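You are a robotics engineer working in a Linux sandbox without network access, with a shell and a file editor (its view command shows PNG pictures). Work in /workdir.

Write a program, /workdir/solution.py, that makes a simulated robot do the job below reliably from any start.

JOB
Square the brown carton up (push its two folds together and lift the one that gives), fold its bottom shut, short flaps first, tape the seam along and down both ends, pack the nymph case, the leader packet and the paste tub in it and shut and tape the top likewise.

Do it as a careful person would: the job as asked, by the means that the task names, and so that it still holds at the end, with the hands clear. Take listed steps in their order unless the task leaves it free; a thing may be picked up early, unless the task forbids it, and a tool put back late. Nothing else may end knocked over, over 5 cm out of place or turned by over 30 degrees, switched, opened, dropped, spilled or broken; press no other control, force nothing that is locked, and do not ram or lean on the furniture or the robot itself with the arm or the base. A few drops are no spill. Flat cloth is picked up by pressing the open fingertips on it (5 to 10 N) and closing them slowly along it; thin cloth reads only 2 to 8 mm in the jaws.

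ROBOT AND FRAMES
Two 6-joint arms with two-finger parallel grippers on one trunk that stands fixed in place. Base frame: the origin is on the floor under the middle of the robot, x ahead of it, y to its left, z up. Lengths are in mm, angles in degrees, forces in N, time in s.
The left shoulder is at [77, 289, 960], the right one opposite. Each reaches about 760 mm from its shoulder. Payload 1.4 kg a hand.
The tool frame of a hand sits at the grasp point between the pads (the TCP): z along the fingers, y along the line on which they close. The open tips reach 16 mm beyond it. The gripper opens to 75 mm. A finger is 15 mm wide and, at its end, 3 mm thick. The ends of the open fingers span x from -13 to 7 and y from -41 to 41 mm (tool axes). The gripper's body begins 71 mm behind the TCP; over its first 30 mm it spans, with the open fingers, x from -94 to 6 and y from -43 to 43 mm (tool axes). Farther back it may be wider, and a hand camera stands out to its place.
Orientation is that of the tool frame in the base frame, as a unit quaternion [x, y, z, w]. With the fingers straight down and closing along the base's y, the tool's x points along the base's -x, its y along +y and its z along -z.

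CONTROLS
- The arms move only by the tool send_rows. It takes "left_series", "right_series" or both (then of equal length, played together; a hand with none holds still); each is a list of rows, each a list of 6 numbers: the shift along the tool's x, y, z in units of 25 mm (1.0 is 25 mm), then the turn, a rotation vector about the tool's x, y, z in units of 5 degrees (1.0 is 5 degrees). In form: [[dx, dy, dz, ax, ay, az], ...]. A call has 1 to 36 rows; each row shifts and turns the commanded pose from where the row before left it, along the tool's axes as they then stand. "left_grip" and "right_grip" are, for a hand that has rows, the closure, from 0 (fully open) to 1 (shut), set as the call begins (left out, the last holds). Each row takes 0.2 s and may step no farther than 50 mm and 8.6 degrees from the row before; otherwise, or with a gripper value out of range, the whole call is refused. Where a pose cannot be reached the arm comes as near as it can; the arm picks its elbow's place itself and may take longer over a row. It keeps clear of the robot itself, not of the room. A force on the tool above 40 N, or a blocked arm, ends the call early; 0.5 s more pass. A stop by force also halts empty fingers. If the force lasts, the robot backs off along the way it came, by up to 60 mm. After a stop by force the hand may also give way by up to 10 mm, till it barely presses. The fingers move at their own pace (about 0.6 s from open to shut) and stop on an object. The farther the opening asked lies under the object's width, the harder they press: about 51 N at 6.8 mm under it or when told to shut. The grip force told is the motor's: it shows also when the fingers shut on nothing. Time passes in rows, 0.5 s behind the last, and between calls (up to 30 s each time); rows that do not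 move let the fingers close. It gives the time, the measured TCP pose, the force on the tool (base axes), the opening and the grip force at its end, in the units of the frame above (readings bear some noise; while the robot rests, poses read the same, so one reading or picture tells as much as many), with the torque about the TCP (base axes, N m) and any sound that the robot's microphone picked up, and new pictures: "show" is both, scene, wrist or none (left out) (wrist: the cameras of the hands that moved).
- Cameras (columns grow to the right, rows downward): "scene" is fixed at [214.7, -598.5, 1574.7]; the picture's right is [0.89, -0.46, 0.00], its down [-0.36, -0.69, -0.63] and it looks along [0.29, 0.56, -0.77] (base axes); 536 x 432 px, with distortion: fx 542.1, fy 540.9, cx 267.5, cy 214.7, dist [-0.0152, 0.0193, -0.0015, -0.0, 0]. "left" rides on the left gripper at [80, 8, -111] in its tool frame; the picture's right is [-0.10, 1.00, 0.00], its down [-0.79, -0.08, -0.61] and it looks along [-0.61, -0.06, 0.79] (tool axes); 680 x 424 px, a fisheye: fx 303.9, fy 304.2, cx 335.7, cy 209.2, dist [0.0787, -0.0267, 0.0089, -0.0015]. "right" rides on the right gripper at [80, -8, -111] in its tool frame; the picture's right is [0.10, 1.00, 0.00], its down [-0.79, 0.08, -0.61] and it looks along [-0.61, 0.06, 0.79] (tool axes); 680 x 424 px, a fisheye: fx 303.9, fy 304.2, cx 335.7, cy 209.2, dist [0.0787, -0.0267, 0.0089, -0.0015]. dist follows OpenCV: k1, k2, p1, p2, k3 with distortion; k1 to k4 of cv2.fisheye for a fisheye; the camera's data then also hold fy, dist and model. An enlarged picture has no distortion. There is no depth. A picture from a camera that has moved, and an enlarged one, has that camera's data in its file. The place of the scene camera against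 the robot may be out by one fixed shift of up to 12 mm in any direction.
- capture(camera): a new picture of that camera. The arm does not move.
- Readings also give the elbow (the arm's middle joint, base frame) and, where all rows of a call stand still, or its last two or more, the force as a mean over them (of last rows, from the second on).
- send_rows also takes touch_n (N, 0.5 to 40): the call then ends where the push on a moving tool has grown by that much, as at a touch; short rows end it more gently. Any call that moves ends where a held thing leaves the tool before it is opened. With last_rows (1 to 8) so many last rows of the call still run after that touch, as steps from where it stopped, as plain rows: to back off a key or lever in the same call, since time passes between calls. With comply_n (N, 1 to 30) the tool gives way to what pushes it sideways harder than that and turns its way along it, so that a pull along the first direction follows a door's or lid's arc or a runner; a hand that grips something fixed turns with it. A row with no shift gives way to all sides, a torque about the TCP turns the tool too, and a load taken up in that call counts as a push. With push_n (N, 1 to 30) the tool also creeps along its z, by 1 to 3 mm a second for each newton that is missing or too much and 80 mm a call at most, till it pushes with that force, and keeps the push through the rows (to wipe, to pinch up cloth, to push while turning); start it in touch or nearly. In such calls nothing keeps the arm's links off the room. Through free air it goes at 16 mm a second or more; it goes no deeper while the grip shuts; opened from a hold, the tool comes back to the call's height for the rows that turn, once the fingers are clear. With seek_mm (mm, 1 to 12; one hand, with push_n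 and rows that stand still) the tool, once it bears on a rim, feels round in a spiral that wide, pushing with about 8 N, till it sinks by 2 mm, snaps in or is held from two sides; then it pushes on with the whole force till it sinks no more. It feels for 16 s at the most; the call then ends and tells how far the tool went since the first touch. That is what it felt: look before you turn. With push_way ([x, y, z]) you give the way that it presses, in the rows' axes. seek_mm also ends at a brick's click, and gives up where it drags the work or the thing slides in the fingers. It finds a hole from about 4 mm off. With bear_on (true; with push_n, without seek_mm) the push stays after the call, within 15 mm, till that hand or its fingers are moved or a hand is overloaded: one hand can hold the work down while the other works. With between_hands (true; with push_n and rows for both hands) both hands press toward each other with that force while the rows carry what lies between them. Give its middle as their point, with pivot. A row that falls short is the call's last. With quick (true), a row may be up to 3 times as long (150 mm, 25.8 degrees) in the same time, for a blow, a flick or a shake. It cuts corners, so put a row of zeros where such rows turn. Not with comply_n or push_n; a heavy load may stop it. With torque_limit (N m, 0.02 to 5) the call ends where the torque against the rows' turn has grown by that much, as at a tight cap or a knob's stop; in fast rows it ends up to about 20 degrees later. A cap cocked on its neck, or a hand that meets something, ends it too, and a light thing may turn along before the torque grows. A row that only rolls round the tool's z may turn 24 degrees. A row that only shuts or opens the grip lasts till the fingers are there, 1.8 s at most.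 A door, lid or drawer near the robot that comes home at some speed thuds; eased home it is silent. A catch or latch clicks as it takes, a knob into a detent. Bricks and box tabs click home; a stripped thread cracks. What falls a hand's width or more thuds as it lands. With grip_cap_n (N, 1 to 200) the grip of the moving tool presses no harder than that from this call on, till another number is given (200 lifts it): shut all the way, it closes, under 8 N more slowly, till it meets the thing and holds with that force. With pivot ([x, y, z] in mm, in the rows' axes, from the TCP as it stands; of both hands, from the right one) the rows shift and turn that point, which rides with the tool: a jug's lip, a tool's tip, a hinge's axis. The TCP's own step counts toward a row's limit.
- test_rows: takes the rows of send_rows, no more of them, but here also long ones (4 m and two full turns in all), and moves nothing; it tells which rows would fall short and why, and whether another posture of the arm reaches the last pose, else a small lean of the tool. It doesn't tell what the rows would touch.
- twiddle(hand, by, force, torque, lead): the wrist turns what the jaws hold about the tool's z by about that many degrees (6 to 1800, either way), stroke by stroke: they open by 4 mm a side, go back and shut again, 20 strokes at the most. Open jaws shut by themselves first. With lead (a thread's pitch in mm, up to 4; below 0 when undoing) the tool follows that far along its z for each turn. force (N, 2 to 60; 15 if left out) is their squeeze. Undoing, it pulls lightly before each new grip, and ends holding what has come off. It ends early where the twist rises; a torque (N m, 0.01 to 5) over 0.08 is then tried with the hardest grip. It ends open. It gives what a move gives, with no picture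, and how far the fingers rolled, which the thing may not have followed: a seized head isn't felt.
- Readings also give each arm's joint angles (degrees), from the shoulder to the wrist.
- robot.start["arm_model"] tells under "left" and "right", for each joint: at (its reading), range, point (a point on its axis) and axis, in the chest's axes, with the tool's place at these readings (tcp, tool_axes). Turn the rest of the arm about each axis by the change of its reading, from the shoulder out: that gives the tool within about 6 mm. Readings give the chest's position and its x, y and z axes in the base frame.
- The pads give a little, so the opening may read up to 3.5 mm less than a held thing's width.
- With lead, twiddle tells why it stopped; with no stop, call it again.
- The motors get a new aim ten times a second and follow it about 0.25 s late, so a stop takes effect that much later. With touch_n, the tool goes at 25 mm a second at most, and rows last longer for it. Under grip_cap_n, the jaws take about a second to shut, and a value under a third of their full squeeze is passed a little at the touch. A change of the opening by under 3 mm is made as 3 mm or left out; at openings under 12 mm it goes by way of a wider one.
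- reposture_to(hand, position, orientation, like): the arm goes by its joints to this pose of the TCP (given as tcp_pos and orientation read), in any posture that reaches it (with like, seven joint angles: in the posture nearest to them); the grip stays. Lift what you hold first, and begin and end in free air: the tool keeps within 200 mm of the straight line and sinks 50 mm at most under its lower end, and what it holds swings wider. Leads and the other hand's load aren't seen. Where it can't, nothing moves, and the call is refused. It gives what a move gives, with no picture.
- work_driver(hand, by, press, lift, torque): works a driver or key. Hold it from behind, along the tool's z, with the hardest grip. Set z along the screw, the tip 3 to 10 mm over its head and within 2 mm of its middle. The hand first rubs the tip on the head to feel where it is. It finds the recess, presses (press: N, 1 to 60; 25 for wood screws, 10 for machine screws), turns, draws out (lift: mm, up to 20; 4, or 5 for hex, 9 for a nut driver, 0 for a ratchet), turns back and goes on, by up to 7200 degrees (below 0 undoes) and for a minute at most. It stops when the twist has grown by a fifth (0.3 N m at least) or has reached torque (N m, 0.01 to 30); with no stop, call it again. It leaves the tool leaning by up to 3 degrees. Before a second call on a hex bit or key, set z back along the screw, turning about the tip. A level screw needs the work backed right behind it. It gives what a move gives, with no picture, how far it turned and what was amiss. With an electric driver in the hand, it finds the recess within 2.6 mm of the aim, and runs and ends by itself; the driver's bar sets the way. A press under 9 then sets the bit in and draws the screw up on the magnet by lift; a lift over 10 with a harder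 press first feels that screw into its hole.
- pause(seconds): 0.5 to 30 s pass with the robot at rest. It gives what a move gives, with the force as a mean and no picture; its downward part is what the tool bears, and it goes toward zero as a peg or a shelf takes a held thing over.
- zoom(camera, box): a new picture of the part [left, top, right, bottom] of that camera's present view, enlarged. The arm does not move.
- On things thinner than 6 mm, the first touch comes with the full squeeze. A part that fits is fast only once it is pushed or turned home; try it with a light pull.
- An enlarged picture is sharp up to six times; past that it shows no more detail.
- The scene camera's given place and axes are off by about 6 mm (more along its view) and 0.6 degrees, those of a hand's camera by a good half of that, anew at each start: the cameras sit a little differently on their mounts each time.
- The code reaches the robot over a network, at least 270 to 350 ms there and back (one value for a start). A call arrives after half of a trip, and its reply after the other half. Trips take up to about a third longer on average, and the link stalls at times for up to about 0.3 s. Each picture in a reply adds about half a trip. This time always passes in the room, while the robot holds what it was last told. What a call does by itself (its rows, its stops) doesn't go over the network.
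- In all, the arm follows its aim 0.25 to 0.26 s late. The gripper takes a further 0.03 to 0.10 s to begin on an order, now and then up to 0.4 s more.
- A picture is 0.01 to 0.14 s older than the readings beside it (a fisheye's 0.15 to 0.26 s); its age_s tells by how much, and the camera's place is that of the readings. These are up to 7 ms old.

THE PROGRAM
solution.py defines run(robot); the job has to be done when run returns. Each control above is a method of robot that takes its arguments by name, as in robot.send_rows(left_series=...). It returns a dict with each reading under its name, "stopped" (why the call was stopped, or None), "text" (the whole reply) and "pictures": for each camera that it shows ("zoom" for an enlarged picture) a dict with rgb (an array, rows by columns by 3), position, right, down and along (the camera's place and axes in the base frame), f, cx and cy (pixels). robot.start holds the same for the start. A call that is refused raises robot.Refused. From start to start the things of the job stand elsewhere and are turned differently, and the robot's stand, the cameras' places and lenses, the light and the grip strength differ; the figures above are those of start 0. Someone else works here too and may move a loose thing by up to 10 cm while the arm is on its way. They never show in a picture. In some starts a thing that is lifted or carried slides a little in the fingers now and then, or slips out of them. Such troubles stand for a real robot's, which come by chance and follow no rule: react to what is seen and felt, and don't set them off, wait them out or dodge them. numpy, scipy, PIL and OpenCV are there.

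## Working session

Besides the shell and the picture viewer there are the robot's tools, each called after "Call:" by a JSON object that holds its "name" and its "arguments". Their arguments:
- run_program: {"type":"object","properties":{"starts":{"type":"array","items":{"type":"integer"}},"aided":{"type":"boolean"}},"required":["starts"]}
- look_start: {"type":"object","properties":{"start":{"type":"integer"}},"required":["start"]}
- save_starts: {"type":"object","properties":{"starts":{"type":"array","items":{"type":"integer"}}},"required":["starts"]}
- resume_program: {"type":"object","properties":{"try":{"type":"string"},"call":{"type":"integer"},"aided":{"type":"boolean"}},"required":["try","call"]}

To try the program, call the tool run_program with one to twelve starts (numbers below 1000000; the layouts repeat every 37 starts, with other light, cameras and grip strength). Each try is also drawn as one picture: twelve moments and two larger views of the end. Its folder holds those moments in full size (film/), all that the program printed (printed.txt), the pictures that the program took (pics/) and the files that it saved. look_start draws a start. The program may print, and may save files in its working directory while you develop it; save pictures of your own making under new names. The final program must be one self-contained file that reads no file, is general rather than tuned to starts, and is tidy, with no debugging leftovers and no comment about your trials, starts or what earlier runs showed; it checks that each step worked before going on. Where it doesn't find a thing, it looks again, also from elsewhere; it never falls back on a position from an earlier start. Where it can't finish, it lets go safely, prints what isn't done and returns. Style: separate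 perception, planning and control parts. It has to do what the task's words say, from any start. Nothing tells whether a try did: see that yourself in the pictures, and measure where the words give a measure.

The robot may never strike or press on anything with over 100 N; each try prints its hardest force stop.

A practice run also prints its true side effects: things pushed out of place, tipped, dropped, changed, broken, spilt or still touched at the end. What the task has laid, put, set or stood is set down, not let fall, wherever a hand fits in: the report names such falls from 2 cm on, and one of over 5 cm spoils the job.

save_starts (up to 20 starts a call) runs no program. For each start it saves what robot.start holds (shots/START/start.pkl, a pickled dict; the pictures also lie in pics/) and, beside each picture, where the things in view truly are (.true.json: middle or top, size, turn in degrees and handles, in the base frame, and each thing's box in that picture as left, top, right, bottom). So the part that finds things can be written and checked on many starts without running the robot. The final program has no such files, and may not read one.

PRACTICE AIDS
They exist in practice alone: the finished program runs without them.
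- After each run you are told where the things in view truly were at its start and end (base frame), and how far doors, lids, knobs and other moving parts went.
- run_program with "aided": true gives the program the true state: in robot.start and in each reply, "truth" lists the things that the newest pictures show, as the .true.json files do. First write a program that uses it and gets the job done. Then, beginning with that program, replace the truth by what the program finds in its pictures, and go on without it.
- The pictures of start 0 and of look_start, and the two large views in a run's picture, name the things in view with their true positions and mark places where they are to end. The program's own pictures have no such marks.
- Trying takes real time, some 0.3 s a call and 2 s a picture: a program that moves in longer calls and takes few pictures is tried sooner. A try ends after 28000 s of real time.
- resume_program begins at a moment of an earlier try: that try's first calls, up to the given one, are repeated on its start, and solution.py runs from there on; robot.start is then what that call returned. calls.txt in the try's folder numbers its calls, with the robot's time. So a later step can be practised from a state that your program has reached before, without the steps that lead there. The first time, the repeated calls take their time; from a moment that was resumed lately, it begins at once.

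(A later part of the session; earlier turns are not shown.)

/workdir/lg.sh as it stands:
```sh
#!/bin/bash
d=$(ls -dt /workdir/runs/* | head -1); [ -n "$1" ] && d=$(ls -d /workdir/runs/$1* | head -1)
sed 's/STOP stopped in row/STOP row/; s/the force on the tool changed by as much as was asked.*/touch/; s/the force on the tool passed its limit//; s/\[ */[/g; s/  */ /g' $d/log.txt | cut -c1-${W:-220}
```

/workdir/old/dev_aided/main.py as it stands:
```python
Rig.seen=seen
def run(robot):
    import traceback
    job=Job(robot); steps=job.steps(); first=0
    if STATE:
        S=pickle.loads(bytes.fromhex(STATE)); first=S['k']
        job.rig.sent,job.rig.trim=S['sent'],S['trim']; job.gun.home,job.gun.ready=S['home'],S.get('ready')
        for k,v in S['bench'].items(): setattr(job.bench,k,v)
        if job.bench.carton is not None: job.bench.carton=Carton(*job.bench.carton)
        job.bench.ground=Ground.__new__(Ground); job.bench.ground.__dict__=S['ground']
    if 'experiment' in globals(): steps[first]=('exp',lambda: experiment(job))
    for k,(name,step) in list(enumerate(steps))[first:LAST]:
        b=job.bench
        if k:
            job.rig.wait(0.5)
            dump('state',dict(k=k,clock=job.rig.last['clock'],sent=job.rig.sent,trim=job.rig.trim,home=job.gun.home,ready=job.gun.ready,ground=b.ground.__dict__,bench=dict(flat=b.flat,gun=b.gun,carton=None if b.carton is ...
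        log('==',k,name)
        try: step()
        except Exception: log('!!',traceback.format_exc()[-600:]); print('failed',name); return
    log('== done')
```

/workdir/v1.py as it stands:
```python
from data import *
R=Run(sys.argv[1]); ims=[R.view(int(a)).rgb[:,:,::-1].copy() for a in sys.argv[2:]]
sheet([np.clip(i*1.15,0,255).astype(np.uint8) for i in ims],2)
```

```bash
cd /workdir && cat dev/plan.py
```

```text
# ---------------------------------------------------------------- planning: poses of the hands

def up(T, height):
    return shifted(T, Z * height)


def backed(T, distance):
    return T @ pose((0, 0, -distance))


def leaning(toward_x, toward_y, camera=180.0):
    """Fingers that point down and lean toward x and y; the camera rides at this heading."""
    return from_rotvec(vec(toward_y, -toward_x, 0)) @ rot(Z, camera - 180) @ DOWN


def margin(hand, *poses):
    return min(joints(hand, T)[1] for T in poses)


def reachable(hand, T, wanted=6.0):
    """The pose leant about its fingertips, away from the shoulder, as far as the arm needs."""
    axis = np.cross(tip_of(T) - shoulder(hand), Z)
    best = T
    for lean in range(3, 40, 3):
        if margin(hand, best) >= wanted:
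            break
        leant = tip_at(tip_of(T), rot(axis, lean) @ T[:3, :3])
        best = max(best, leant, key=lambda P: margin(hand, P))
    return best


def by_joints(hand, A, B):
    """A path on which the joints turn evenly and the tool does not dip below both ends."""
    a, b = joints(hand, A)[0], joints(hand, B)[0]
    path = [forward(hand, a + t * (b - a))[0] for t in np.linspace(0, 1, 9)[1:-1]]
    low = min(A[2, 3], B[2, 3])
    return [up(T, max(0.0, low - T[2, 3])) for T in path] + [B]


def dragging(hand, path, force):
    """Commands that press the fingertips down along a path and overcome the friction of what they drag."""
    ways = [np.zeros(3)] + [unit(tip_of(B) - tip_of(A) + 1e-6) for A, B in zip(path, path[1:])]
    return [pressing(hand, T, force * (0.55 * way - Z)) for T, way in zip(path, ways)]


def watching(hand, target, bearing, slant, distance):
    """The pose that shows the target above the fingers, seen along this bearing and slant."""
    sight = rot(Z, bearing) @ vec(sin(slant), 0, -cos(slant))
    R = rot(Z, bearing) @ leaning(slant - 22, 0)
    poses = [reachable(hand, pose(target - d * sight - R @ vec(80, 8 * SIDE[hand], -111), R), 4)
             for d in np.arange(distance, 220, -25)]
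    return next((T for T in poses if margin(hand, T) > 3), poses[0])


def viewpoints(hands, target):
    """A first and a second choice of poses from which to look at a target."""
    if len(hands) > 1:
        return [{h: watching(h, target, -SIDE[h] * 62, *how) for h in hands} for how in ((47, 385), (56, 420))]
    hand, = hands
    away = (target - shoulder(hand))[:2]
    slant, distance = (np.interp(np.linalg.norm(away), (250, 700), ends) for ends in ((25, 55), (320, 390)))
    return [{hand: watching(hand, target, heading(away) - SIDE[hand] * turn, slant, distance + more)}
            for turn, more in ((10, 0), (35, 50))]


def surveying(hand, x, y, bearing):
    return pose((x, SIDE[hand] * y, TABLE + 305), rot(Z, -SIDE[hand] * bearing) @ leaning(10, 0))


OVERVIEWS = (((330, 490, 70), (245, 430, 0), (280, 170, 25)),
             ((300, 400, 0), (400, 300, 80), (250, 120, -20)))


def parked(hand):
    return surveying(hand, 280, 380, 0)


def work_spot(edge, back):
    """Where the carton is shut: well on the table, clear of what stands behind, in reach of both arms.

    The seam runs to the right of the right forearm, so that the tape gun passes it.
    """
    x = max(edge + 100, min(405, back - 210), 352)
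    y = np.interp(x, (352, 448), (55, 22)) + np.clip(0.9 * (x + 210 - back), 0, 42)
    return vec(x, y, heading(vec(x, y, 0) - shoulder('right')) - 11.5)


# the flat carton

def slide_pose(hand, F, at):
    """Fingertips on the flat carton, at this point of it."""
    tip = apply(F, np.r_[at, 11])
    return reachable(hand, tip_at(tip, rot(Z, heading(tip - shoulder(hand))) @ leaning(30, 0)), 15)


def short_of(back, F, share):
    """The flat carton's pose, drawn back by this share of what it would run into the thing behind."""
    return shifted(F, -X * share * max(0.0, footprint(F, FLAT_SIZE)[:, 0].max() + 12 - back))


def fold_pose(hand, F, y, z):
    """Shut fingertips beside a fold of the flat carton."""
    return F @ tip_at(vec(0, y, z), leaning(0, -35 * SIDE[hand]))


def wall_pose(F, hinge, angle, radius=130.0):
    """The right fingertips behind the wall that rises about this hinge."""
    return fold_pose('right', F, hinge[0] - radius * cos(angle), hinge[1] + radius * sin(angle))


def lying_tube(F):
    """The carton's frame once it is squared up where it lay flat."""
    return F @ pose((0, 35, HALF_SHORT + 2), np.column_stack([Y, -Z, -X]))


def upper_flap_grasp(bend):
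    """The right hand's pinch on the lying tube's upper flap, which is bent up by so much."""
    hinge = pose((0, -68, LONG_HINGE))
    grasp = pose((-12, -68, 84), frame(vec(1, 0, -1), vec(-1, 0, -1)))
    return hinge @ pose(R=rot(X, bend)) @ inv(hinge) @ grasp


FLAP_ENTRY = pose((-22, -70, 115), upper_flap_grasp(42)[:3, :3])


# the flaps

def splay_pose(hand, C, y, z):
    """Fingertips inside a long flap."""
    R = rot(Y, -10 if hand == 'left' else -20) @ rot(X, -25 * SIDE[hand]) @ DOWN
    return reachable(hand, C @ tip_at(vec(-40, SIDE[hand] * y, z), R))


def short_pose(hand, C, angle, force=0.0, lift=0.0):
    """Fingertips on the outside of a short flap that is folded by this angle."""
    lean = np.interp(angle, (80, 125, 160), (-10, -5, -4 if hand == 'left' else 4))
    R = rot(Z, 180 * (hand == 'right')) @ leaning(lean, np.interp(angle, (80, 130), (-25, -22)), 90)
    out = SIDE[hand] * X
    along, normal = Z * cos(angle) - out * sin(angle), out * cos(angle) + Z * sin(angle)
    tip = out * HALF_LONG + Z * (SHORT_HINGE + lift) + 43 * along + 8.5 * normal
    T = reachable(hand, C @ tip_at(tip, R), 8)
    return pressing(hand, T, -force * C[:3, :3] @ normal)


def ramp(C, side, slope, y, z, x, roll):
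    """The right fingers' sloping backs laid across the carton, with their tips on this side."""
    back = unit(vec(0, -side, math.tan(math.radians(slope))))
    R = rot(back, roll) @ frame(back, Z) @ frame(vec(-cos(39), 0, -sin(39)), -Z).T
    return C @ pose(vec(x, side * y, z) - R @ vec(-10, 0, TIP), R)


def stretch(C):
    """How far the right arm has to reach for the carton, from 0 to 1."""
    return float(np.clip((C[0, 3] - 400) / 60, 0, 1))


def starting_pose(carton, end, angle, force=0.0, lift=0.0, inward=0.0):
    """The left fingers' backs on the free edge of the short flap at this end."""
    E = carton.pose @ placed(end * HALF_LONG, 0, 0, -90 * end - 0.15 * carton.shear) @ pose((0, -HALF_LONG, 0))
    y = HALF_LONG - FLAP * sin(angle) + BOARD * cos(angle)
    z = SHORT_HINGE + FLAP * cos(angle) + BOARD * sin(angle)
    slope = float(np.interp(angle, (-20, 0, 25, 70), (42, 28, 28, 8)))
    T = ramp(E, 1, slope, y + 24 - inward, z + lift - 24 * math.tan(math.radians(slope)), 0, 15 * end)
    slant = float(np.interp(angle, (25, 55), (15, 0)))
    return pressing('left', T, -force * E[:3, :3] @ vec(0, sin(slant), cos(slant)), apply(E, (0, y, z)))


def long_pose(C, side, angle, force=0.0, lift=0.0, inward=0.0):
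    """The right fingers' backs on the free edge of a long flap; the one on side -1 goes first."""
    y = HALF_SHORT - FLAP * sin(angle) + BOARD * cos(angle)
    z = LONG_HINGE + FLAP * cos(angle) + BOARD * sin(angle)
    if side < 0:
        x, level, least, roll = 0, (50, 88), np.interp(angle, (30, 75), (60, 85)), np.interp(angle, (30, 70), (-35, -22))
    else:
        x, level, least, roll = 30, (20, 50), 38, 35 + 8 * stretch(C)
    slope = float(np.interp(angle, (-25, 0, *level), (48, 30, 28, 2 + 2 * side)))
    reach = max(least, y + 24)
    T = ramp(C, side, slope, reach - inward, z + lift - (reach - y) * math.tan(math.radians(slope)), x, roll)
    slant = float(np.interp(angle, (25, 55), (18, 0)))
    push = -force * C[:3, :3] @ vec(0, side * sin(slant), cos(slant))
    return pressing('right', T, push, apply(C, (x, side * y, z)))


def hold_pose(C, z, reach, force=0.0):
    """The right fingers across the far half of the seam, on both long flaps."""
    turned = C @ placed(50, 0, 0, stretch(C) * np.interp(reach, (-90, 18), (-14, 0)))
    T = ramp(turned, 1, 7, reach, z, 0, 20 + stretch(C) * np.interp(z, (67, 110), (0, 10)))
    return pressing('right', T, -force * Z, apply(C, (50, 0, SHUT_FACE)))


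def steady_pose(C, lift=0.0, force=0.0):
    """The right fingertips on the taped seam, so near its middle that a push on the far end does not turn the carton."""
    T = ramp(C, 1, 16, -16, SHUT_FACE + lift, -20, 10)
    return pressing('right', T, -force * Z)


# moving the carton and turning it over

def sliding_pose(hand, C, force=0.0, clear=0.0, lift=0.0):
    """Fingertips on a long wall of the standing carton."""
    tip = vec(-15, SIDE[hand] * (74.5 + clear), 18 + lift)
    T = reachable(hand, C @ tip_at(tip, rot(Y, 10 if hand == 'left' else -30) @ rot(X, -38 * SIDE[hand]) @ DOWN))
    return pressing(hand, T, -SIDE[hand] * force * C[:3, 1])


def clamp_pose(hand, C, end, angle, force=0.0, clear=0.0):
    """Fingertips on a long wall while the carton is tipped over its far edge, which ends at end."""
    edge = blend(C @ pose((103, 0, TABLE - ON_FLAPS)), end, min(1, angle / 60))
    lift = np.interp(angle, (0, 30, 50, 65, 72, 90), (0, 0, 15, 15, 0, -6))
    tip = Z * lift + rot(Y, angle) @ vec(-186, SIDE[hand] * (74.5 + clear), 136)
    pitch = 0.8 * (np.clip(angle, 30, 70) - 50) - (5 if hand == 'left' else 25)
    T = reachable(hand, edge @ tip_at(tip, rot(Y, pitch) @ rot(X, -38 * SIDE[hand]) @ DOWN))
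    return pressing(hand, T, -SIDE[hand] * force * edge[:3, 1])


def righting(lying, C, t):
    """The carton's pose on its way from lying on an end wall to standing at C."""
    tilt, yaw = 90 * (1 - t), heading(lying[:3, 1]) - 90
    p = pos(lying) + t * (pos(C) - pos(lying))
    p[2] = TABLE + 103.5 * sin(tilt) + 50 * cos(tilt) + 22
    return pose(p, rot(Z, yaw + t * (heading(C[:3, 0]) - yaw)) @ rot(Y, -tilt))


def swung(lying, deg):
    """The lying carton turned about the edge of its left flap."""
    edge = pose(apply(lying, (0, 72, 94)))
    return edge @ pose(R=rot(Z, deg)) @ inv(edge) @ lying


def side_flap_grasp(lying, C):
    """The left hand's pinch on the side flap of the lying carton, as steep as the arm's reach allows."""
    def grasp(lean):
        return pose((20 + max(0, 18 - lean), 72, 94), rot(Y, lean) @ DOWN)

    def ease(lean):
        ends = lying @ backed(grasp(lean), 48), righting(lying, C, 1) @ backed(grasp(lean), 35)
        return min(margin('left', *ends), 8) + 0.1 * lean

    return grasp(max(range(-12, 31, 3), key=ease))


# the tape gun

CARRY_GRASP = pose((-200, 33.5, -3), leaning(10, 0))
TAPING_GRASP = pose((-195, 33.5, -3), leaning(5, 0) @ rot(Z, 180))


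def gun_ready(edge, back, home):
    """How the gun must lie, near its own place, for the left hand to take it with the camera toward the roller."""
    inward = max(0.0, 375 - apply(home, GUN_MIDDLE)[1])
    x = min(max(445, edge + 155) + 0.4 * inward, back - 105)
    return placed(x, 420 - inward, GUN_LEVEL, -62 - 0.12 * inward) @ pose(-GUN_MIDDLE)


def gun_way(back, A, B):
    """The lying gun's poses from A to B, just over the table and short of what stands behind."""
    def at(t):
        U = blend(A @ pose(GUN_MIDDLE), B @ pose(GUN_MIDDLE), t) @ pose(-GUN_MIDDLE)
        over = max(0.0, apply(U, GUN_OUTLINE)[:, 0].max() + 22 - back)
        return shifted(U, vec(-over * min(1, 5 * t, 5 - 5 * t), 0, 12))

    return [at(t) for t in np.linspace(0, 1, 11)]


def gun_move(back, A, B):
    """A grasp and the way along which it brings the gun from A to B, or as far as the wrist turns."""
    for share in (1, 0.75, 0.5, 0.3):
        way = gun_way(back, A, blend(A @ pose(GUN_MIDDLE), B @ pose(GUN_MIDDLE), share) @ pose(-GUN_MIDDLE))
        for grasp in (CARRY_GRASP, TAPING_GRASP):
            if margin('left', *[U @ grasp for U in way], up(A @ grasp, 50), up(way[-1] @ grasp, 40)) > 3:
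                return grasp, way
    return None, None


def gun_pose(C, roller, pitch):
    """The gun with its roller at this point of the carton and its handle raised by pitch ahead of it."""
    back, side = vec(-cos(pitch), 0, -sin(pitch)), vec(-sin(pitch), 0, cos(pitch))
    return C @ pose(roller, np.column_stack([back, side, np.cross(back, side)]))


def taping_pose(C, roller, pitch, push=(0, 0)):
    """The left hand's command for that, bearing the gun and pushing along the carton's x and z."""
    U = gun_pose(C, roller, pitch)
    loads = [(GUN_WEIGHT * Z, apply(U, (-130, 48, 0))), (C[:3, :3] @ vec(push[0], 0, push[1]), pos(U))]
    return loaded('left', U @ TAPING_GRASP, loads)


# the contents

# name: (grasp point off the middle, y of the fingers in the carton, side of the camera, z of the foot)
STOWAGE = {CASE: (34, 42, 1, -44), PACKET: (16, -43, -1, -17), TUB: (0, 43, 1, -17)}
GRIP_DEPTH = 16.0
GRASP_REACH = 470.0


def item_grasps(name, offset):
    """Upright grasps across an item, in its frame."""
    tip = vec(-offset, 0, SIZE[name][2] / 2 - GRIP_DEPTH)
    return [pose(R=rot(Z, a)) @ tip_at(tip, DOWN) for a in range(0, 360, 15 if name == TUB else 180)]


def item_grasp(name, A, offset):
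    """The grasp that suits the right arm best, or None if the item is out of its reach."""
    def ease(T):
        return min(margin('right', T, up(T, 60)), 25) - 0.02 * abs(joints('right', T)[0][5])

    best = max((A @ T for T in item_grasps(name, offset)), key=ease)
    return best if margin('right', best, up(best, 60)) > 3 else None


def drag_pose(name, A, way, lift=0.0):
    """The right fingertips on top of an item, behind its middle so that it does not tip as it is drawn this way."""
    tip = pos(A) - 6 * unit(way) + Z * (SIZE[name][2] / 2 + lift)
    return reachable('right', tip_at(tip, rot(Z, heading(tip - shoulder('right'))) @ leaning(30, 0)), 4)


def drag_way(name, A, room):
    """The shift that brings a far item within the arm's grasp along the roomiest way."""
    outline, inward = footprint(A, SIZE[name]), heading(shoulder('right') - pos(A))
    options = []
    for turn in range(-75, 76, 15):
        crowding = 0.0
        for length in range(40, 300, 20):
            v = rot(Z, inward + turn) @ X * length
            crowding += 0.2 * max(0.0, 15 - room(outline + v[:2])) ** 2
            radius = np.linalg.norm((pos(A) + v - shoulder('right'))[:2])
            far = radius > GRASP_REACH
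            options.append((-crowding - 0.2 * length - 0.3 * abs(turn) - far * (100 + radius / 2), tuple(v)))
            if not far:
                break
    return vec(*max(options)[1])


def free_place(name, A, grasp, room):
    """The best place to set a held item down, filling up from the far right, and the room round it."""
    best = -np.inf, A, 0.0
    for radius in range(250, 460, 20):
        for azimuth in range(-39, 24, 3):
            p = shoulder('right') + rot(Z, azimuth) @ X * radius
            for turn in (0, -45, 45):
                B = placed(p[0], p[1], A[2, 3], azimuth + turn + heading(A[:3, 0]) - heading((A @ grasp)[:3, 0]) + 180)
                free = min(room(footprint(B, SIZE[name])), 30)
                score = free - 0.08 * azimuth - 0.02 * abs(turn) - 0.01 * abs(radius - 360)
                if score > best[0] and margin('right', B @ grasp, up(B @ grasp, 80)) > 10:
                    best = score, B, free
    return best[1:]


def stowing_pose(name, C, z):
    """The right hand over an item's place in the carton, with its fingertips at height z."""
    _, y, camera, _ = STOWAGE[name]
    y *= np.interp(z, (30, 150), (1, 0.6))
    return reachable('right', C @ tip_at(vec(0, y, z), leaning(0, 0, 90 * camera)), 3)


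def footprint(T, size):
    """Points that cover a thing's outline on the table."""
    grid = [np.linspace(-s / 2, s / 2, int(s / 20) + 2) for s in size[:2]]
    return apply(T, [(x, y, 0) for x in grid[0] for y in grid[1]])[:, :2]


def distance(a, b):
    return float(np.sqrt(((a[:, None] - b[None]) ** 2).sum(2).min()))
```

```bash
cd /workdir && cat dev/rig.py dev/main.py dev/log.py b.sh
```

```text
# ---------------------------------------------------------------- control: moving the arms

class Stuck(Exception):
    """A step could not be done."""


class Dropped(Stuck):
    """A thing has left the fingers."""


class RanOff(Stuck):
    """A tool has left the face that it pressed on."""


def shortfalls(reply):
    """For each hand that could not follow: the row at which the call ended, and how much of it is missing."""
    found = {key.split()[0]: re.search(r'row (\d+).*?short by ([\d.]+) mm and ([\d.]+)', str(value))
             for key, value in reply.items() if 'out of reach' in key}
    return {hand: (int(m[1]), np.hypot(float(m[2]), float(m[3]))) for hand, m in found.items() if m}


class Rig:
    """Moves the arms along paths of absolute poses, trimmed for the sag of the soft joints."""

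    def __init__(self, robot):
        self.robot = robot
        self.last = robot.start
        self.calibration = Calibration()
        self.sent = {h: self.reading(h) for h in HANDS}
        self.trim = {h: np.eye(4) for h in HANDS}
        self.unsure = set()
        self.heard = ''

    def reading(self, hand):
        R = Rotation.from_quat(self.last[hand + '_orientation']).as_matrix()
        return pose(self.last[hand + '_tcp_pos'], R)

    def true_pose(self, hand):
        return self.calibration.corrected(hand, self.reading(hand))

    def pose(self, hand):
        """The true place with the read orientation, as the joints' ranges leave no room to correct that."""
        return pose(pos(self.true_pose(hand)), self.reading(hand)[:3, :3])

    def width(self, hand):
        return self.last[hand + '_gripper_width']

    def tip(self, hand, T):
        """Where the fingertips are in the frame T."""
        return apply(inv(T), tip_of(self.pose(hand)))

    def misread(self, hand, T):
        return pos(self.calibration.corrected(hand, T)) - pos(T)

    def trimmed(self, hand, T):
        """The command that brings the hand to a pose, in spite of its sag and the readings' errors."""
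        T = shifted(T, -self.misread(hand, shifted(T, -self.misread(hand, T))))
        return pose(pos(T) + pos(self.trim[hand]), self.trim[hand][:3, :3] @ T[:3, :3])

    def aim(self, hand):
        """The pose last asked of the hand."""
        T, trim = self.sent[hand], self.trim[hand]
        T = pose(pos(T) - pos(trim), trim[:3, :3].T @ T[:3, :3])
        return shifted(T, self.misread(hand, T))

    def note(self, reply):
        self.last = reply
        self.heard += str(reply.get('heard', ''))

    def listen(self):
        """The sounds since the last time."""
        heard, self.heard = self.heard, ''
        return heard

    def view(self, hand):
        reply = self.robot.capture(camera=hand)
        spy_view(self, hand, reply)  #DEV
        return View(reply['pictures'][hand], self.reading(hand), hand, self.width(hand), self.calibration)

    def wait(self, seconds):
        self.note(self.robot.pause(seconds=seconds))

    def send(self, paths, grips=None, **options):
        """Plays one row for each commanded pose; returns why it stopped, if it did."""
        args = {h + '_grip': float(g) for h, g in (grips or {}).items()}
        for hand, path in paths.items():
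            steps = [inv(A) @ B for A, B in zip([self.sent[hand]] + path, path)]
            args[hand + '_series'] = [np.r_[pos(S) / 25, rotvec(S) / 5].tolist() for S in steps]
        lag = {h: pos(self.pose(h)) - pos(self.sent[h]) for h in paths}
        self.note(self.robot.send_rows(**args, **options))
        stopped, short = self.last['stopped'], shortfalls(self.last)
        for hand, path in paths.items():
            path = [self.sent[hand]] + path
            if 'is now the measured one' in (stopped or ''):
                self.sent[hand] = self.reading(hand)
            elif stopped:
                fine = [blend(A, B, t) for A, B in zip(path, path[1:]) for t in np.linspace(0, 1, 11)]
                here = shifted(self.pose(hand), -lag[hand])
                self.sent[hand] = min(fine, key=lambda T: np.hypot(*gap(T, here)))
            elif short:
                row, missing = short.get(hand, (max(short.values())[0], 0))
                self.sent[hand] = blend(path[row], path[row - 1], min(1, missing / np.hypot(*gap(*path[row - 1:row + 1])).clip(0.1)))
            else:
                self.sent[hand] = path[-1]
        self.unsure.update(paths if stopped or short else ())
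        trace(self, paths)  #DEV
        arrived = all(np.hypot(*gap(self.sent[h], path[-1])) < 9 for h, path in paths.items())
        return stopped or (None if arrived else 'out of reach')

    def anchor(self, hand):
        """After a stop the command is only estimated; a move to an absolute pose in free air makes it known again."""
        if hand not in self.unsure:
            return
        T = self.aim(hand)
        with contextlib.suppress(self.robot.Refused):
            self.note(self.robot.reposture_to(hand=hand, position=pos(T).tolist(), like=list(self.last[hand + '_joint angles']),
                                              orientation=Rotation.from_matrix(T[:3, :3]).as_quat().tolist()))
            self.sent[hand] = self.reading(hand) if self.last['stopped'] else T
            self.trim[hand] = np.eye(4)
            self.unsure.remove(hand)
            trace(self, [hand])  #DEV

    def follow(self, paths, grips=None, step=35.0, turn=8.0, **options):
        """Moves the hands together through their lists of poses."""
        paths = {h: [self.trimmed(h, T) for T in path] for h, path in paths.items()}
        rows = {h: [] for h in paths}
        before = {h: self.sent[h] for h in paths}
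        for k in range(max(map(len, paths.values()))):
            goal = {h: path[min(k, len(path) - 1)] for h, path in paths.items()}
            gaps = [gap(before[h], goal[h]) for h in paths]
            n = max(1, math.ceil(max(max(d / step, a / turn) for d, a in gaps)))
            for h in paths:
                rows[h] += [blend(before[h], goal[h], (i + 1) / n) for i in range(n)]
            before = goal
        for i in range(0, len(next(iter(rows.values()))), 36):
            stopped = self.send({h: r[i:i + 36] for h, r in rows.items()}, grips, **options)
            if stopped:
                return stopped
        return None

    def move(self, goals, grips=None, **options):
        return self.follow({h: [T] for h, T in goals.items()}, grips, **options)

    def travel(self, goals, grips=None, **options):
        """Moves through free air by the joints, so that none of them runs into its limit."""
        goals = {h: reachable(h, T, 4) for h, T in goals.items()}
        if not self.follow({h: by_joints(h, self.aim(h), T) for h, T in goals.items()}, grips, **options):
            return
        for hand, T in goals.items():
            if gap(self.aim(hand), T)[0] > 25:
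                self.lift(hand, 50)
                self.go(hand, *by_joints(hand, self.aim(hand), T), **options)
                if gap(self.aim(hand), T)[0] > 25:
                    raise Stuck(f'the way of the {hand} hand is blocked')

    def go(self, hand, *path, grip=None, **options):
        return self.follow({hand: list(path)}, None if grip is None else {hand: grip}, **options)

    def nudge(self, hand, v, **options):
        return self.go(hand, shifted(self.aim(hand), v), **options)

    def lift(self, hand, height, **options):
        return self.go(hand, reachable(hand, up(self.aim(hand), height), 4), **options)

    def settle(self, goals, within=2.0, tries=2, **options):
        """Goes to poses in free air and trims the commands till the readings agree."""
        if any(np.hypot(*gap(self.aim(h), T)) > 0.5 for h, T in goals.items()):
            if self.move(goals, **options):
                return False
        for _ in range(tries):
            off = {h: T for h, T in goals.items()
                   if np.hypot(*gap(self.pose(h), T)) > within and np.linalg.norm(self.last[h + '_force']) < 10}
            if not off:
                break
            for h in off:
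                here, sent = self.reading(h), self.sent[h]
                lead = pose(np.clip(pos(sent) - pos(here), -30, 30), sent[:3, :3] @ here[:3, :3].T)
                self.trim[h] = blend(self.trim[h], lead, 0.9)
            self.move(off)
        return True

    def drag(self, paths, force, corrections=0):
        """Draws a thing along under the fingertips; each correction makes up what the readings fall short."""
        self.follow({h: dragging(h, path, force) for h, path in paths.items()}, step=10)
        for _ in range(corrections):
            short = {h: (tip_of(path[-1]) - tip_of(self.pose(h))) * (1, 1, 0) for h, path in paths.items()}
            if max(map(np.linalg.norm, short.values())) > 6:
                self.move({h: shifted(self.aim(h), short[h]) for h in paths}, step=8)
        ends = {h: path[-1] if corrections else shifted(path[-1], (pos(self.pose(h)) - pos(path[-1])) * (1, 1, 0)) for h, path in paths.items()}
        self.follow({h: [up(T, 8), up(T, 90)] for h, T in ends.items()}, step=20)

    def touch(self, hand, v, newtons=3.0):
        """Moves by v at most, till the hand meets something."""
        return bool(self.nudge(hand, v, step=10, touch_n=newtons))

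    def grip(self, hand, closure, newtons=200):
        self.send({hand: [self.sent[hand]]}, {hand: closure}, grip_cap_n=newtons)
        return self.width(hand)

    def pinching(self, hand):
        """Tells whether there is one layer of board between the shut fingers."""
        return 1.0 < self.width(hand) < 2 * BOARD

def run(robot):
    import traceback, zlib
    job=Job(robot); steps=job.steps(); first=0
    if STATE:
        S=pickle.loads(zlib.decompress(bytes.fromhex(STATE))); first=S['k']
        job.rig.sent,job.rig.trim=S['sent'],S['trim']; job.gun.home,job.gun.ready=S.get('home'),S.get('ready')
        if 'cal' in S: job.rig.calibration.mean,job.rig.calibration.covariance=S['cal']
        for k,v in S['bench'].items(): setattr(job.bench,k,v)
        if job.bench.carton is not None: job.bench.carton=Carton(*job.bench.carton)
        if 'ground' in S: job.bench.ground=Ground.__new__(Ground); job.bench.ground.__dict__=dict(S['ground'],clearance=np.float32(S['ground']['clearance']),mat=np.float32(S['ground']['mat']))
    if 'experiment' in globals(): steps[first]=('exp',lambda: experiment(job))
    for k,(name,step) in list(enumerate(steps))[first:LAST]:
        b=job.bench
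        if k:
            job.rig.wait(0.5)
            dump('state',dict(k=k,clock=job.rig.last['clock'],sent=job.rig.sent,trim=job.rig.trim,home=job.gun.home,ready=job.gun.ready,cal=(job.rig.calibration.mean,job.rig.calibration.covariance),
                 ground=dict(b.ground.__dict__,clearance=np.int8(b.ground.clearance.clip(-40,40)),mat=np.int8(b.ground.mat)),bench=dict(flat=b.flat,gun=b.gun,carton=None if b.carton is None else tuple(b.carton),spot=b.spot,items=b.items)))
        log('==',k,name)
        try: step()
        except Exception as e: log('!!',traceback.format_exc()[-600:]); print('failed',name,e); break
    else: log('== done')
    if LAST>8: job.withdraw()
import builtins, pickle, traceback
np.set_printoptions(precision=1, suppress=True, linewidth=200)
_LOG = open('log.txt', 'w'); _REC = open('rec.pkl', 'wb'); SEEN=[]; _N=[0]; FITS=[]; CONTRAST=[]
def log(*a,**k): builtins.print(*a, file=_LOG, flush=True,**k)
def I(v): return ','.join(str(int(round(x))) for x in v)
def dump(*a): pickle.dump(a,_REC); _REC.flush()
def trace(g, hands):
    import sys
    r = g.last; s = ''; f=sys._getframe(1)
    while f.f_locals.get('self') is g: f=f.f_back
    dump('move',dict(g.sent),{k:v for k,v in r.items() if k not in('pictures','text','truth')},f.f_code.co_name,f.f_lineno,dict(g.trim))
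    for h in hands:
        P, A = g.pose(h), g.aim(h)
        s += f" {h[0]} {I(pos(P))} d{I(pos(P)-pos(A))} r{I(rotvec(P@inv(A)))} F{I(r[h+'_force'])} w{g.width(h):.0f} m{joints(h,g.sent[h])[1]:.0f}"
    st = str(r['stopped'] or '')
    st = ('touch' if 'changed by as much' in st else '!STOP '+st[:110]) if st else ''
    extra = ['!'+l[:12]+l[-90:] for l in r['text'].split('\n') if any(k in l for k in ('fell short', 'falls short', 'out of reach'))]
    log(f"#{r['clock']:.0f} {f.f_code.co_name}{s} {st} {' '.join(extra)[:150]} {r.get('heard','')}")
def spy_view(g,hand,reply):
    T={t['name']:t for t in reply.get('truth',[])}; SEEN.append(T); _N[0]=g
    dump('view',hand,g.reading(hand),g.width(hand),T,g.last['clock'],{h:g.reading(h) for h in HANDS})
def merged(views):
    T={}
    for v in views: T.update(SEEN[v.id])
    return T
def record(fn,views,args,res):
    dump('call',fn,[v.id for v in views],args,tuple(res) if isinstance(res,tuple) else res)
    log('  >',fn,args[0] if fn=='find_item' else '',show(res)); return res
def show(r):
    if r is None: return 'None'
    if isinstance(r,tuple): return show(r[0])+f' sh{r[1]:.0f} S{I(r[2])} L{I(r[3])}'
    if r.shape==(4,4):
        k=0 if abs(r[2,0])<0.7 else 1
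        return I(pos(r))+f' yaw{heading(r[:3,k]):.0f}'
    return I(r)
def true_flat(views):
    T=merged(views)
    if 'brown carton' in T:
        t=T['brown carton']; return placed(*t['centre'][:2],TABLE,t['yaw']+90)@pose((0,-70,0))
    for n,y in (('brown carton back wall',-70),('brown carton left wall',100)):
        if n in T:
            t=T[n]; return placed(*t['centre'][:2],TABLE,heading(t['axis'])+180)@pose((0,-y,0))
def true_gun(views,guess):
    t=merged(views).get('red tape gun')
    if t is None and guess is not None:
        r=_N[0].robot.capture(camera='scene'); dump('skip'); t={t['name']:t for t in r.get('truth',[])}.get('red tape gun')
        if t is None: log('  gun not listed'); return guess
    return None if t is None else placed(*t['centre'],t['yaw'])@pose(-GUN_MIDDLE)
def true_item(views,name,guess):
    t=merged(views).get(name)
    if t is None: return None
    yaw=t['yaw']
    if guess is not None: yaw=heading(guess[:3,0])+(0 if name==TUB else wrap(yaw-heading(guess[:3,0]),180))
    return placed(*t['centre'],yaw)
def true_carton(views,guess):
    T={k.replace('brown carton','c'):v for k,v in merged(views).items()}
    ws=[k for k in ('c left wall','c right wall','c back wall') if k in T]
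    if not ws: return None
    w=T[ws[0]]['now']; w=180-w if 'back' in ws[0] else w
    if w<45: return None
    loc={'c':(70*cos(w),72*sin(w),0),'c back wall':(-70*cos(w),-72*sin(w),0),'c left wall':(102,0,0),'c right wall':(-102,0,0)}
    ks=[k for k in loc if k in T]
    if len(ks)<2: return None
    A=np.array([loc[k] for k in ks],float); B=np.array([T[k]['centre'] for k in ks])
    R=Rotation.align_vectors(np.vstack([B-B.mean(0),150*vec(*T[ws[0]]['axis'])]),np.vstack([A-A.mean(0),150*Z]))[0].as_matrix()
    K=pose(B.mean(0)-R@A.mean(0),R); e='bottom'; sh=90-w; names=('left','right')
    if K[:3,2]@guess.pose[:3,2]<0: K=K@pose(R=rot(Y,180)); e='top'; sh=-sh; names=names[::-1]
    f=lambda n,d: T.get(f'c {n} {e} flap',{'now':d})['now']
    tilt=np.linalg.norm(rotvec(rot(Z,-heading((K[:3,:3]@guess.pose[:3,:3].T)[:,0]))@K[:3,:3]@guess.pose[:3,:3].T))
    if tilt>3: log('  ! tilt',round(tilt))
    if tilt>25: return None
    return Carton(K,sh,tuple(f(n,d) for n,d in zip(names,guess.shorts)),tuple(f(n,d) for n,d in zip(('front','back'),guess.longs)),guess.legs)
def true_roller(view,carton,guess):
    g=_N[0]; t=SEEN[view.id].get('red tape gun')
    if t is None:
        r=g.robot.capture(camera='left'); dump('skip'); t={t['name']:t for t in r.get('truth',[])}.get('red tape gun')
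    if t is None: return None
    U=g.pose('left')@inv(TAPING_GRASP)
    a=unit(apply(U,(-235.5,33.5,0))-apply(U,GUN_MIDDLE)); b=unit(vec(*t['handles'][0])-vec(*t['centre']))
    R=from_rotvec(np.degrees(np.cross(a,b)))@U[:3,:3]
    log('   guess',I(guess))
    return apply(inv(carton.pose),vec(*t['centre'])-R@GUN_MIDDLE)
def snap(g,tag,cam='scene'):
    if 'truth' not in g.robot.start: return
    r=g.robot.capture(camera=cam); dump('skip'); T={t['name'].replace('brown carton','c'):t for t in r.get('truth',[])}
    f=lambda n: '%.0f'%T[n]['now'] if n in T else '-'
    log('  snap',tag,'w',f('c left wall'),f('c right wall'),*[e[0]+' '+'/'.join(f(f'c {n} {e} flap') for n in ('left','right','front','back')) for e in ('bottom','top')],*[I(T[k]['centre']) for k in ('c left wall','c right wall') if k in T])
#!/bin/bash
cd /workdir; python3 res.py "$@" && ./mk.sh geo things log cam shapes fit eyes spy plan rig job $EXP resume main
```

```bash
cd /workdir && export OMP_NUM_THREADS=1 && W=190 ./lg.sh 094_start8 | sed -n '462,493p' | cut -c1-150; python3 v1.py 094_start8 97 98 99 100; ls runs/094_start8/film
```

```text
#1106 hold_longs r 421,90,905 d4,3,0 r1,-1,0 F-3,-1,-1 w0 m31 
#1110 hold_longs r 420,68,834 d-1,19,23 r7,2,0 F-2,2,11 w0 m35 
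 > fit_carton v93 405,22,778 yaw34 sh-2 S98,98 L90,90 err 2,-2 0 f0,0,0,-1,7 [992 0.90 0.92]
#1121 take l 424,457,845 d8,-3,-1 r0,-1,-1 F-2,-2,0 w75 m33 
#1122 take l 423,455,816 d7,-5,0 r-1,0,0 F0,0,1 w75 m33 
#1123 take l 418,461,812 d3,1,-4 r0,0,1 F2,1,-1 w75 m34 
 > find v95 tape g 478,271,759 yaw-62 err 2,-1 1 [961 0.96 0.85]
#1125 take l 418,461,795 d1,2,-1 r0,0,1 F0,0,0 w75 m34 
#1126 take l 419,461,794 d2,2,-2 r1,-1,1 F0,-1,1 w75 m35 
#1128 take l 418,460,756 d1,1,0 r0,0,0 F-1,0,1 w75 m35 
#1129 take l 419,461,755 d2,2,-1 r0,0,0 F-1,0,5 w22 m35 
#1132 carry l 419,464,902 d-4,10,-11 r3,2,0 F0,0,-4 w22 m21 
#1140 carry l 347,179,1097 d-7,10,-11 r0,3,2 F1,0,-3 w22 m26 
#1142 up_near_end l 233,47,1093 d-16,11,-23 r5,2,-2 F0,1,-6 w22 m34 
#1144 to l 314,-23,1079 d-13,15,-25 r6,2,1 F-2,1,-4 w22 m42 
 > follow v96 405,22,778 yaw33 sh-2 S98,98 L90,90 err 2,-2 0 f0,0,0,-1,6 [663 0.94 0.95]
 > roller pred -84,33,108 seen - true -85,36,105 [663 0.94 0.95]
#1147 to l 341,-38,1054 d-13,15,-24 r5,2,0 F-2,2,-5 w22 m41 
 > follow v97 404,22,778 yaw33 sh-3 S98,98 L90,90 err 1,-2 -0 f0,0,0,-1,6 [614 0.90 0.96]
 > roller pred -81,4,82 seen -80,6,84 true -79,6,80 [344 0.92 0.37]
#1150 to l 307,-66,1050 d-13,14,-21 r6,1,-1 F-1,1,-2 w22 m40 
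#1152 to l 311,-65,1011 d-11,15,-21 r6,1,0 F-1,-1,-2 w22 m34 
#1153 to l 315,-62,973 d-9,16,-22 r6,2,0 F0,-1,-3 w22 m29 
#1156 to l 326,-57,976 d-25,6,-21 r2,8,-3 F-6,-1,-4 w22 m29 rip
#1157 to l 325,-59,1001 d-24,4,-20 r1,7,-4 F-4,-4,-5 w22 m31 rip
#1158 to l 321,-53,1018 d-23,3,-18 r1,7,-4 F-4,-3,-7 w22 m31 rip
#1160 to l 313,-51,1026 d-12,8,-10 r2,2,-1 F-1,0,-5 w22 m31 
#1162 to l 300,-56,1037 d-10,13,-17 r4,1,0 F0,0,-7 w22 m34 
#1163 to l 300,-58,1042 d-11,14,-16 r4,1,0 F-1,2,-6 w22 m36 
#1164 to l 306,-58,1039 d-10,15,-15 r3,3,0 F-1,3,-3 w22 m36 
 > follow v98 405,22,778 yaw33 sh-3 S98,98 L90,90 err 2,-1 0 f0,0,0,-1,6 [606 0.88 0.95]
 > roller pred -91,2,72 seen -86,4,71 true -83,3,67 [330 0.91 0.47]
00_0s.png
01_45s.png
02_98s.png
03_152s.png
04_249s.png
05_346s.png
06_501s.png
07_766s.png
08_897s.png
09_1052s.png
10_1299s.png
11_1449s.png
```

View /workdir/view/a.png

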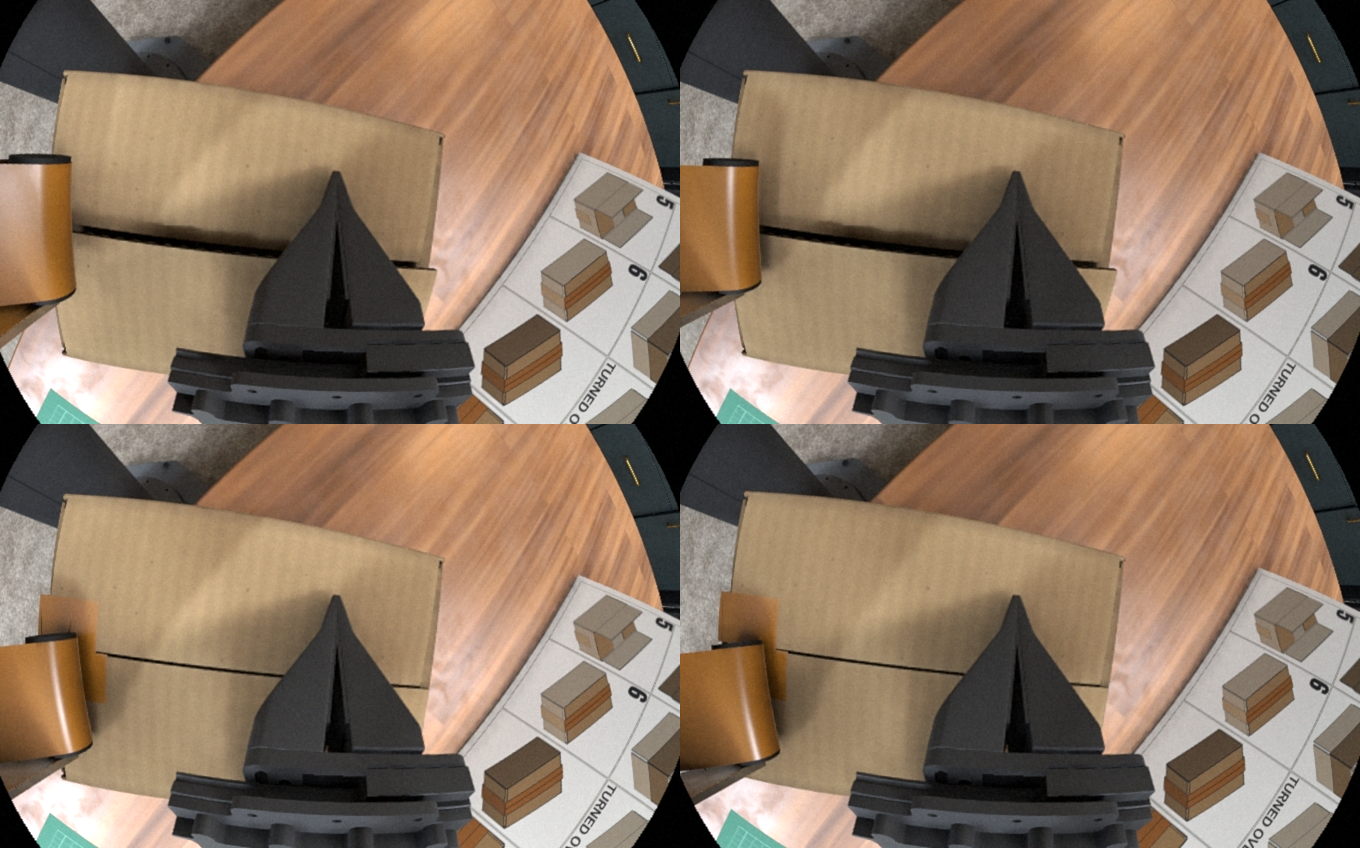

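```bash
cd /workdir && export OMP_NUM_THREADS=1 && sed -n 60,176p dev/geo.py; cat rp.py | head -30
```

```text
def pose(p=(0, 0, 0), R=np.eye(3)):
    T = np.eye(4)
    T[:3, :3], T[:3, 3] = R, p
    return T


def pos(T):
    return T[:3, 3].copy()


def inv(T):
    return pose(-T[:3, :3].T @ T[:3, 3], T[:3, :3].T)


def apply(T, points):
    return np.asarray(points, float) @ T[:3, :3].T + T[:3, 3]


def shifted(T, v):
    return pose(pos(T) + v, T[:3, :3])


def placed(x, y, z, yaw):
    return pose((x, y, z), rot(Z, yaw))


def blend(A, B, t):
    turn = rotvec(A[:3, :3].T @ B[:3, :3])
    return pose(pos(A) + t * (pos(B) - pos(A)), A[:3, :3] @ from_rotvec(t * turn))


def gap(A, B):
    """Distance and angle between two poses."""
    return np.linalg.norm(pos(A) - pos(B)), np.linalg.norm(rotvec(A[:3, :3].T @ B[:3, :3]))


DOWN = frame(-Z, -X)
TIP = 16.0


def tip_at(p, R):
    """The tool pose that puts the fingertips at p."""
    return pose(p - TIP * R[:, 2], R)


def tip_of(T):
    return apply(T, (0, 0, TIP))


# ---------------------------------------------------------------- arm model

LIMITS = np.array([[-148, 173], [-88, 118], [2, 175], [-88, 88], [2, 178], [-118, 118]], float)
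STIFFNESS = vec(300, 250, 250, 13, 13, 7)        # N m per radian
UPPER_ARM, FOREARM = 264.0, math.hypot(245, 60)
WRIST = vec(-44.0, 0, -166.3)                    # in the tool frame


def shoulder(hand):
    return vec(60, 300 * SIDE[hand], 960)


def joints(hand, T):
    """Joint angles for a tool pose, and the margin to the limits (below 0: out of reach)."""
    s = SIDE[hand]
    w = apply(T, WRIST) - shoulder(hand)
    azimuth = heading(w)
    R = rot(Z, -azimuth) @ T[:3, :3]
    yaw = math.degrees(math.asin(np.clip(R[1, 2], -1, 1)))
    pitch = wrap(math.degrees(math.atan2(-R[2, 2], R[0, 2])) - 90) + 90
    r = math.hypot(w[0], w[1]) - 20 - 74 * cos(pitch)
    h = w[2] + 74 * sin(pitch)
    d, a, b = math.hypot(r, h), UPPER_ARM, FOREARM
    elbow = math.acos(np.clip((a * a + b * b - d * d) / (2 * a * b), -1, 1))
    lift = math.atan2(h, r) + math.acos(np.clip((a * a + d * d - b * b) / (2 * a * d), -1, 1))
    q2 = 90 - math.degrees(lift)
    q3 = 180 - math.degrees(elbow - math.atan2(60, 245))
    roll = heading((rot(Y, pitch) @ rot(Z, yaw) @ frame(X, -Z)).T @ R[:, 0])
    q = vec(-s * azimuth, q2, q3, pitch - q2 - q3 + 90, 90 + s * yaw, -s * roll)
    return q, min(np.min(q - LIMITS[:, 0]), np.min(LIMITS[:, 1] - q), a + b - d)


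def forward(hand, q):
    """Tool pose for these joint angles, and the joints' centres from shoulder to wrist."""
    s = SIDE[hand]
    R = rot(Z, -s * q[0])
    points = [shoulder(hand) + R @ vec(20, 0, 0)]
    for angle, link in ((q[1], (0, 0, 264)), (q[2] - 90, (245, 0, 60)), (q[3], (74, 0, 0))):
        R = R @ rot(Y, angle)
        points.append(points[-1] + R @ vec(*link))
    R = R @ rot(Z, s * (q[4] - 90)) @ rot(X, -s * q[5]) @ frame(X, -Z)
    return pose(points[-1] - R @ WRIST, R), points


def jacobian(hand, T):
    """How the tool turns and shifts for each degree of each joint."""
    q, _ = joints(hand, T)
    here, *moved = (forward(hand, q + 0.01 * d)[0] for d in np.vstack([np.zeros(6), np.eye(6)]))
    return np.column_stack([np.r_[rotvec(M @ inv(here)), pos(M) - pos(here)] for M in moved]) / 0.01


def loaded(hand, T, pushes):
    """The command with which the soft arm stands at T while it exerts these (force, point) pairs."""
    q, _ = joints(hand, T)
    here = forward(hand, q)[0]
    torque = np.zeros(6)
    for i in range(6):
        moved = forward(hand, q + 0.01 * np.eye(6)[i])[0]
        for force, at in pushes:
            point = apply(inv(T), at)
            torque[i] += (apply(moved, point) - apply(here, point)) @ force / 1000 / math.radians(0.01)
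    return forward(hand, q + np.degrees(torque / STIFFNESS))[0] @ inv(here) @ T


def pressing(hand, T, force, at=None):
    return loaded(hand, T, [(force, tip_of(T) if at is None else at)])
# roller path from the record: rp.py RUN T0 T1
from data import *
d=rundir(sys.argv[1]); cal=Calibration(); C=None
for r in recs(d):
    if r[0]=='state': cal.mean=r[1]['cal'][0]
    if r[0]=='call' and r[1] in('fit_carton','follow') and r[4] is not None: C=r[4][0]
    if r[0]=='move' and float(sys.argv[2])<=r[2]['clock']<=float(sys.argv[3]) and r[3] in('to','tape','carry'):
        T=rpose(r[2],'left'); f=lambda T:I(pos(inv(C)@T@inv(TAPING_GRASP)))
        U=inv(C)@T@inv(TAPING_GRASP)
        print(round(r[2]['clock']),r[3],'sent',f(r[1]['left']),'read',f(T),'cal',f(cal.corrected('left',T)),'pitch',round(heading((-U[0,0],-U[2,0]))),'F',I(C[:3,:3].T@r[2]['left_force']),'q',I(r[2]['left_joint angles']),r[2].get('heard',''))
print(cal.mean[:13])
```

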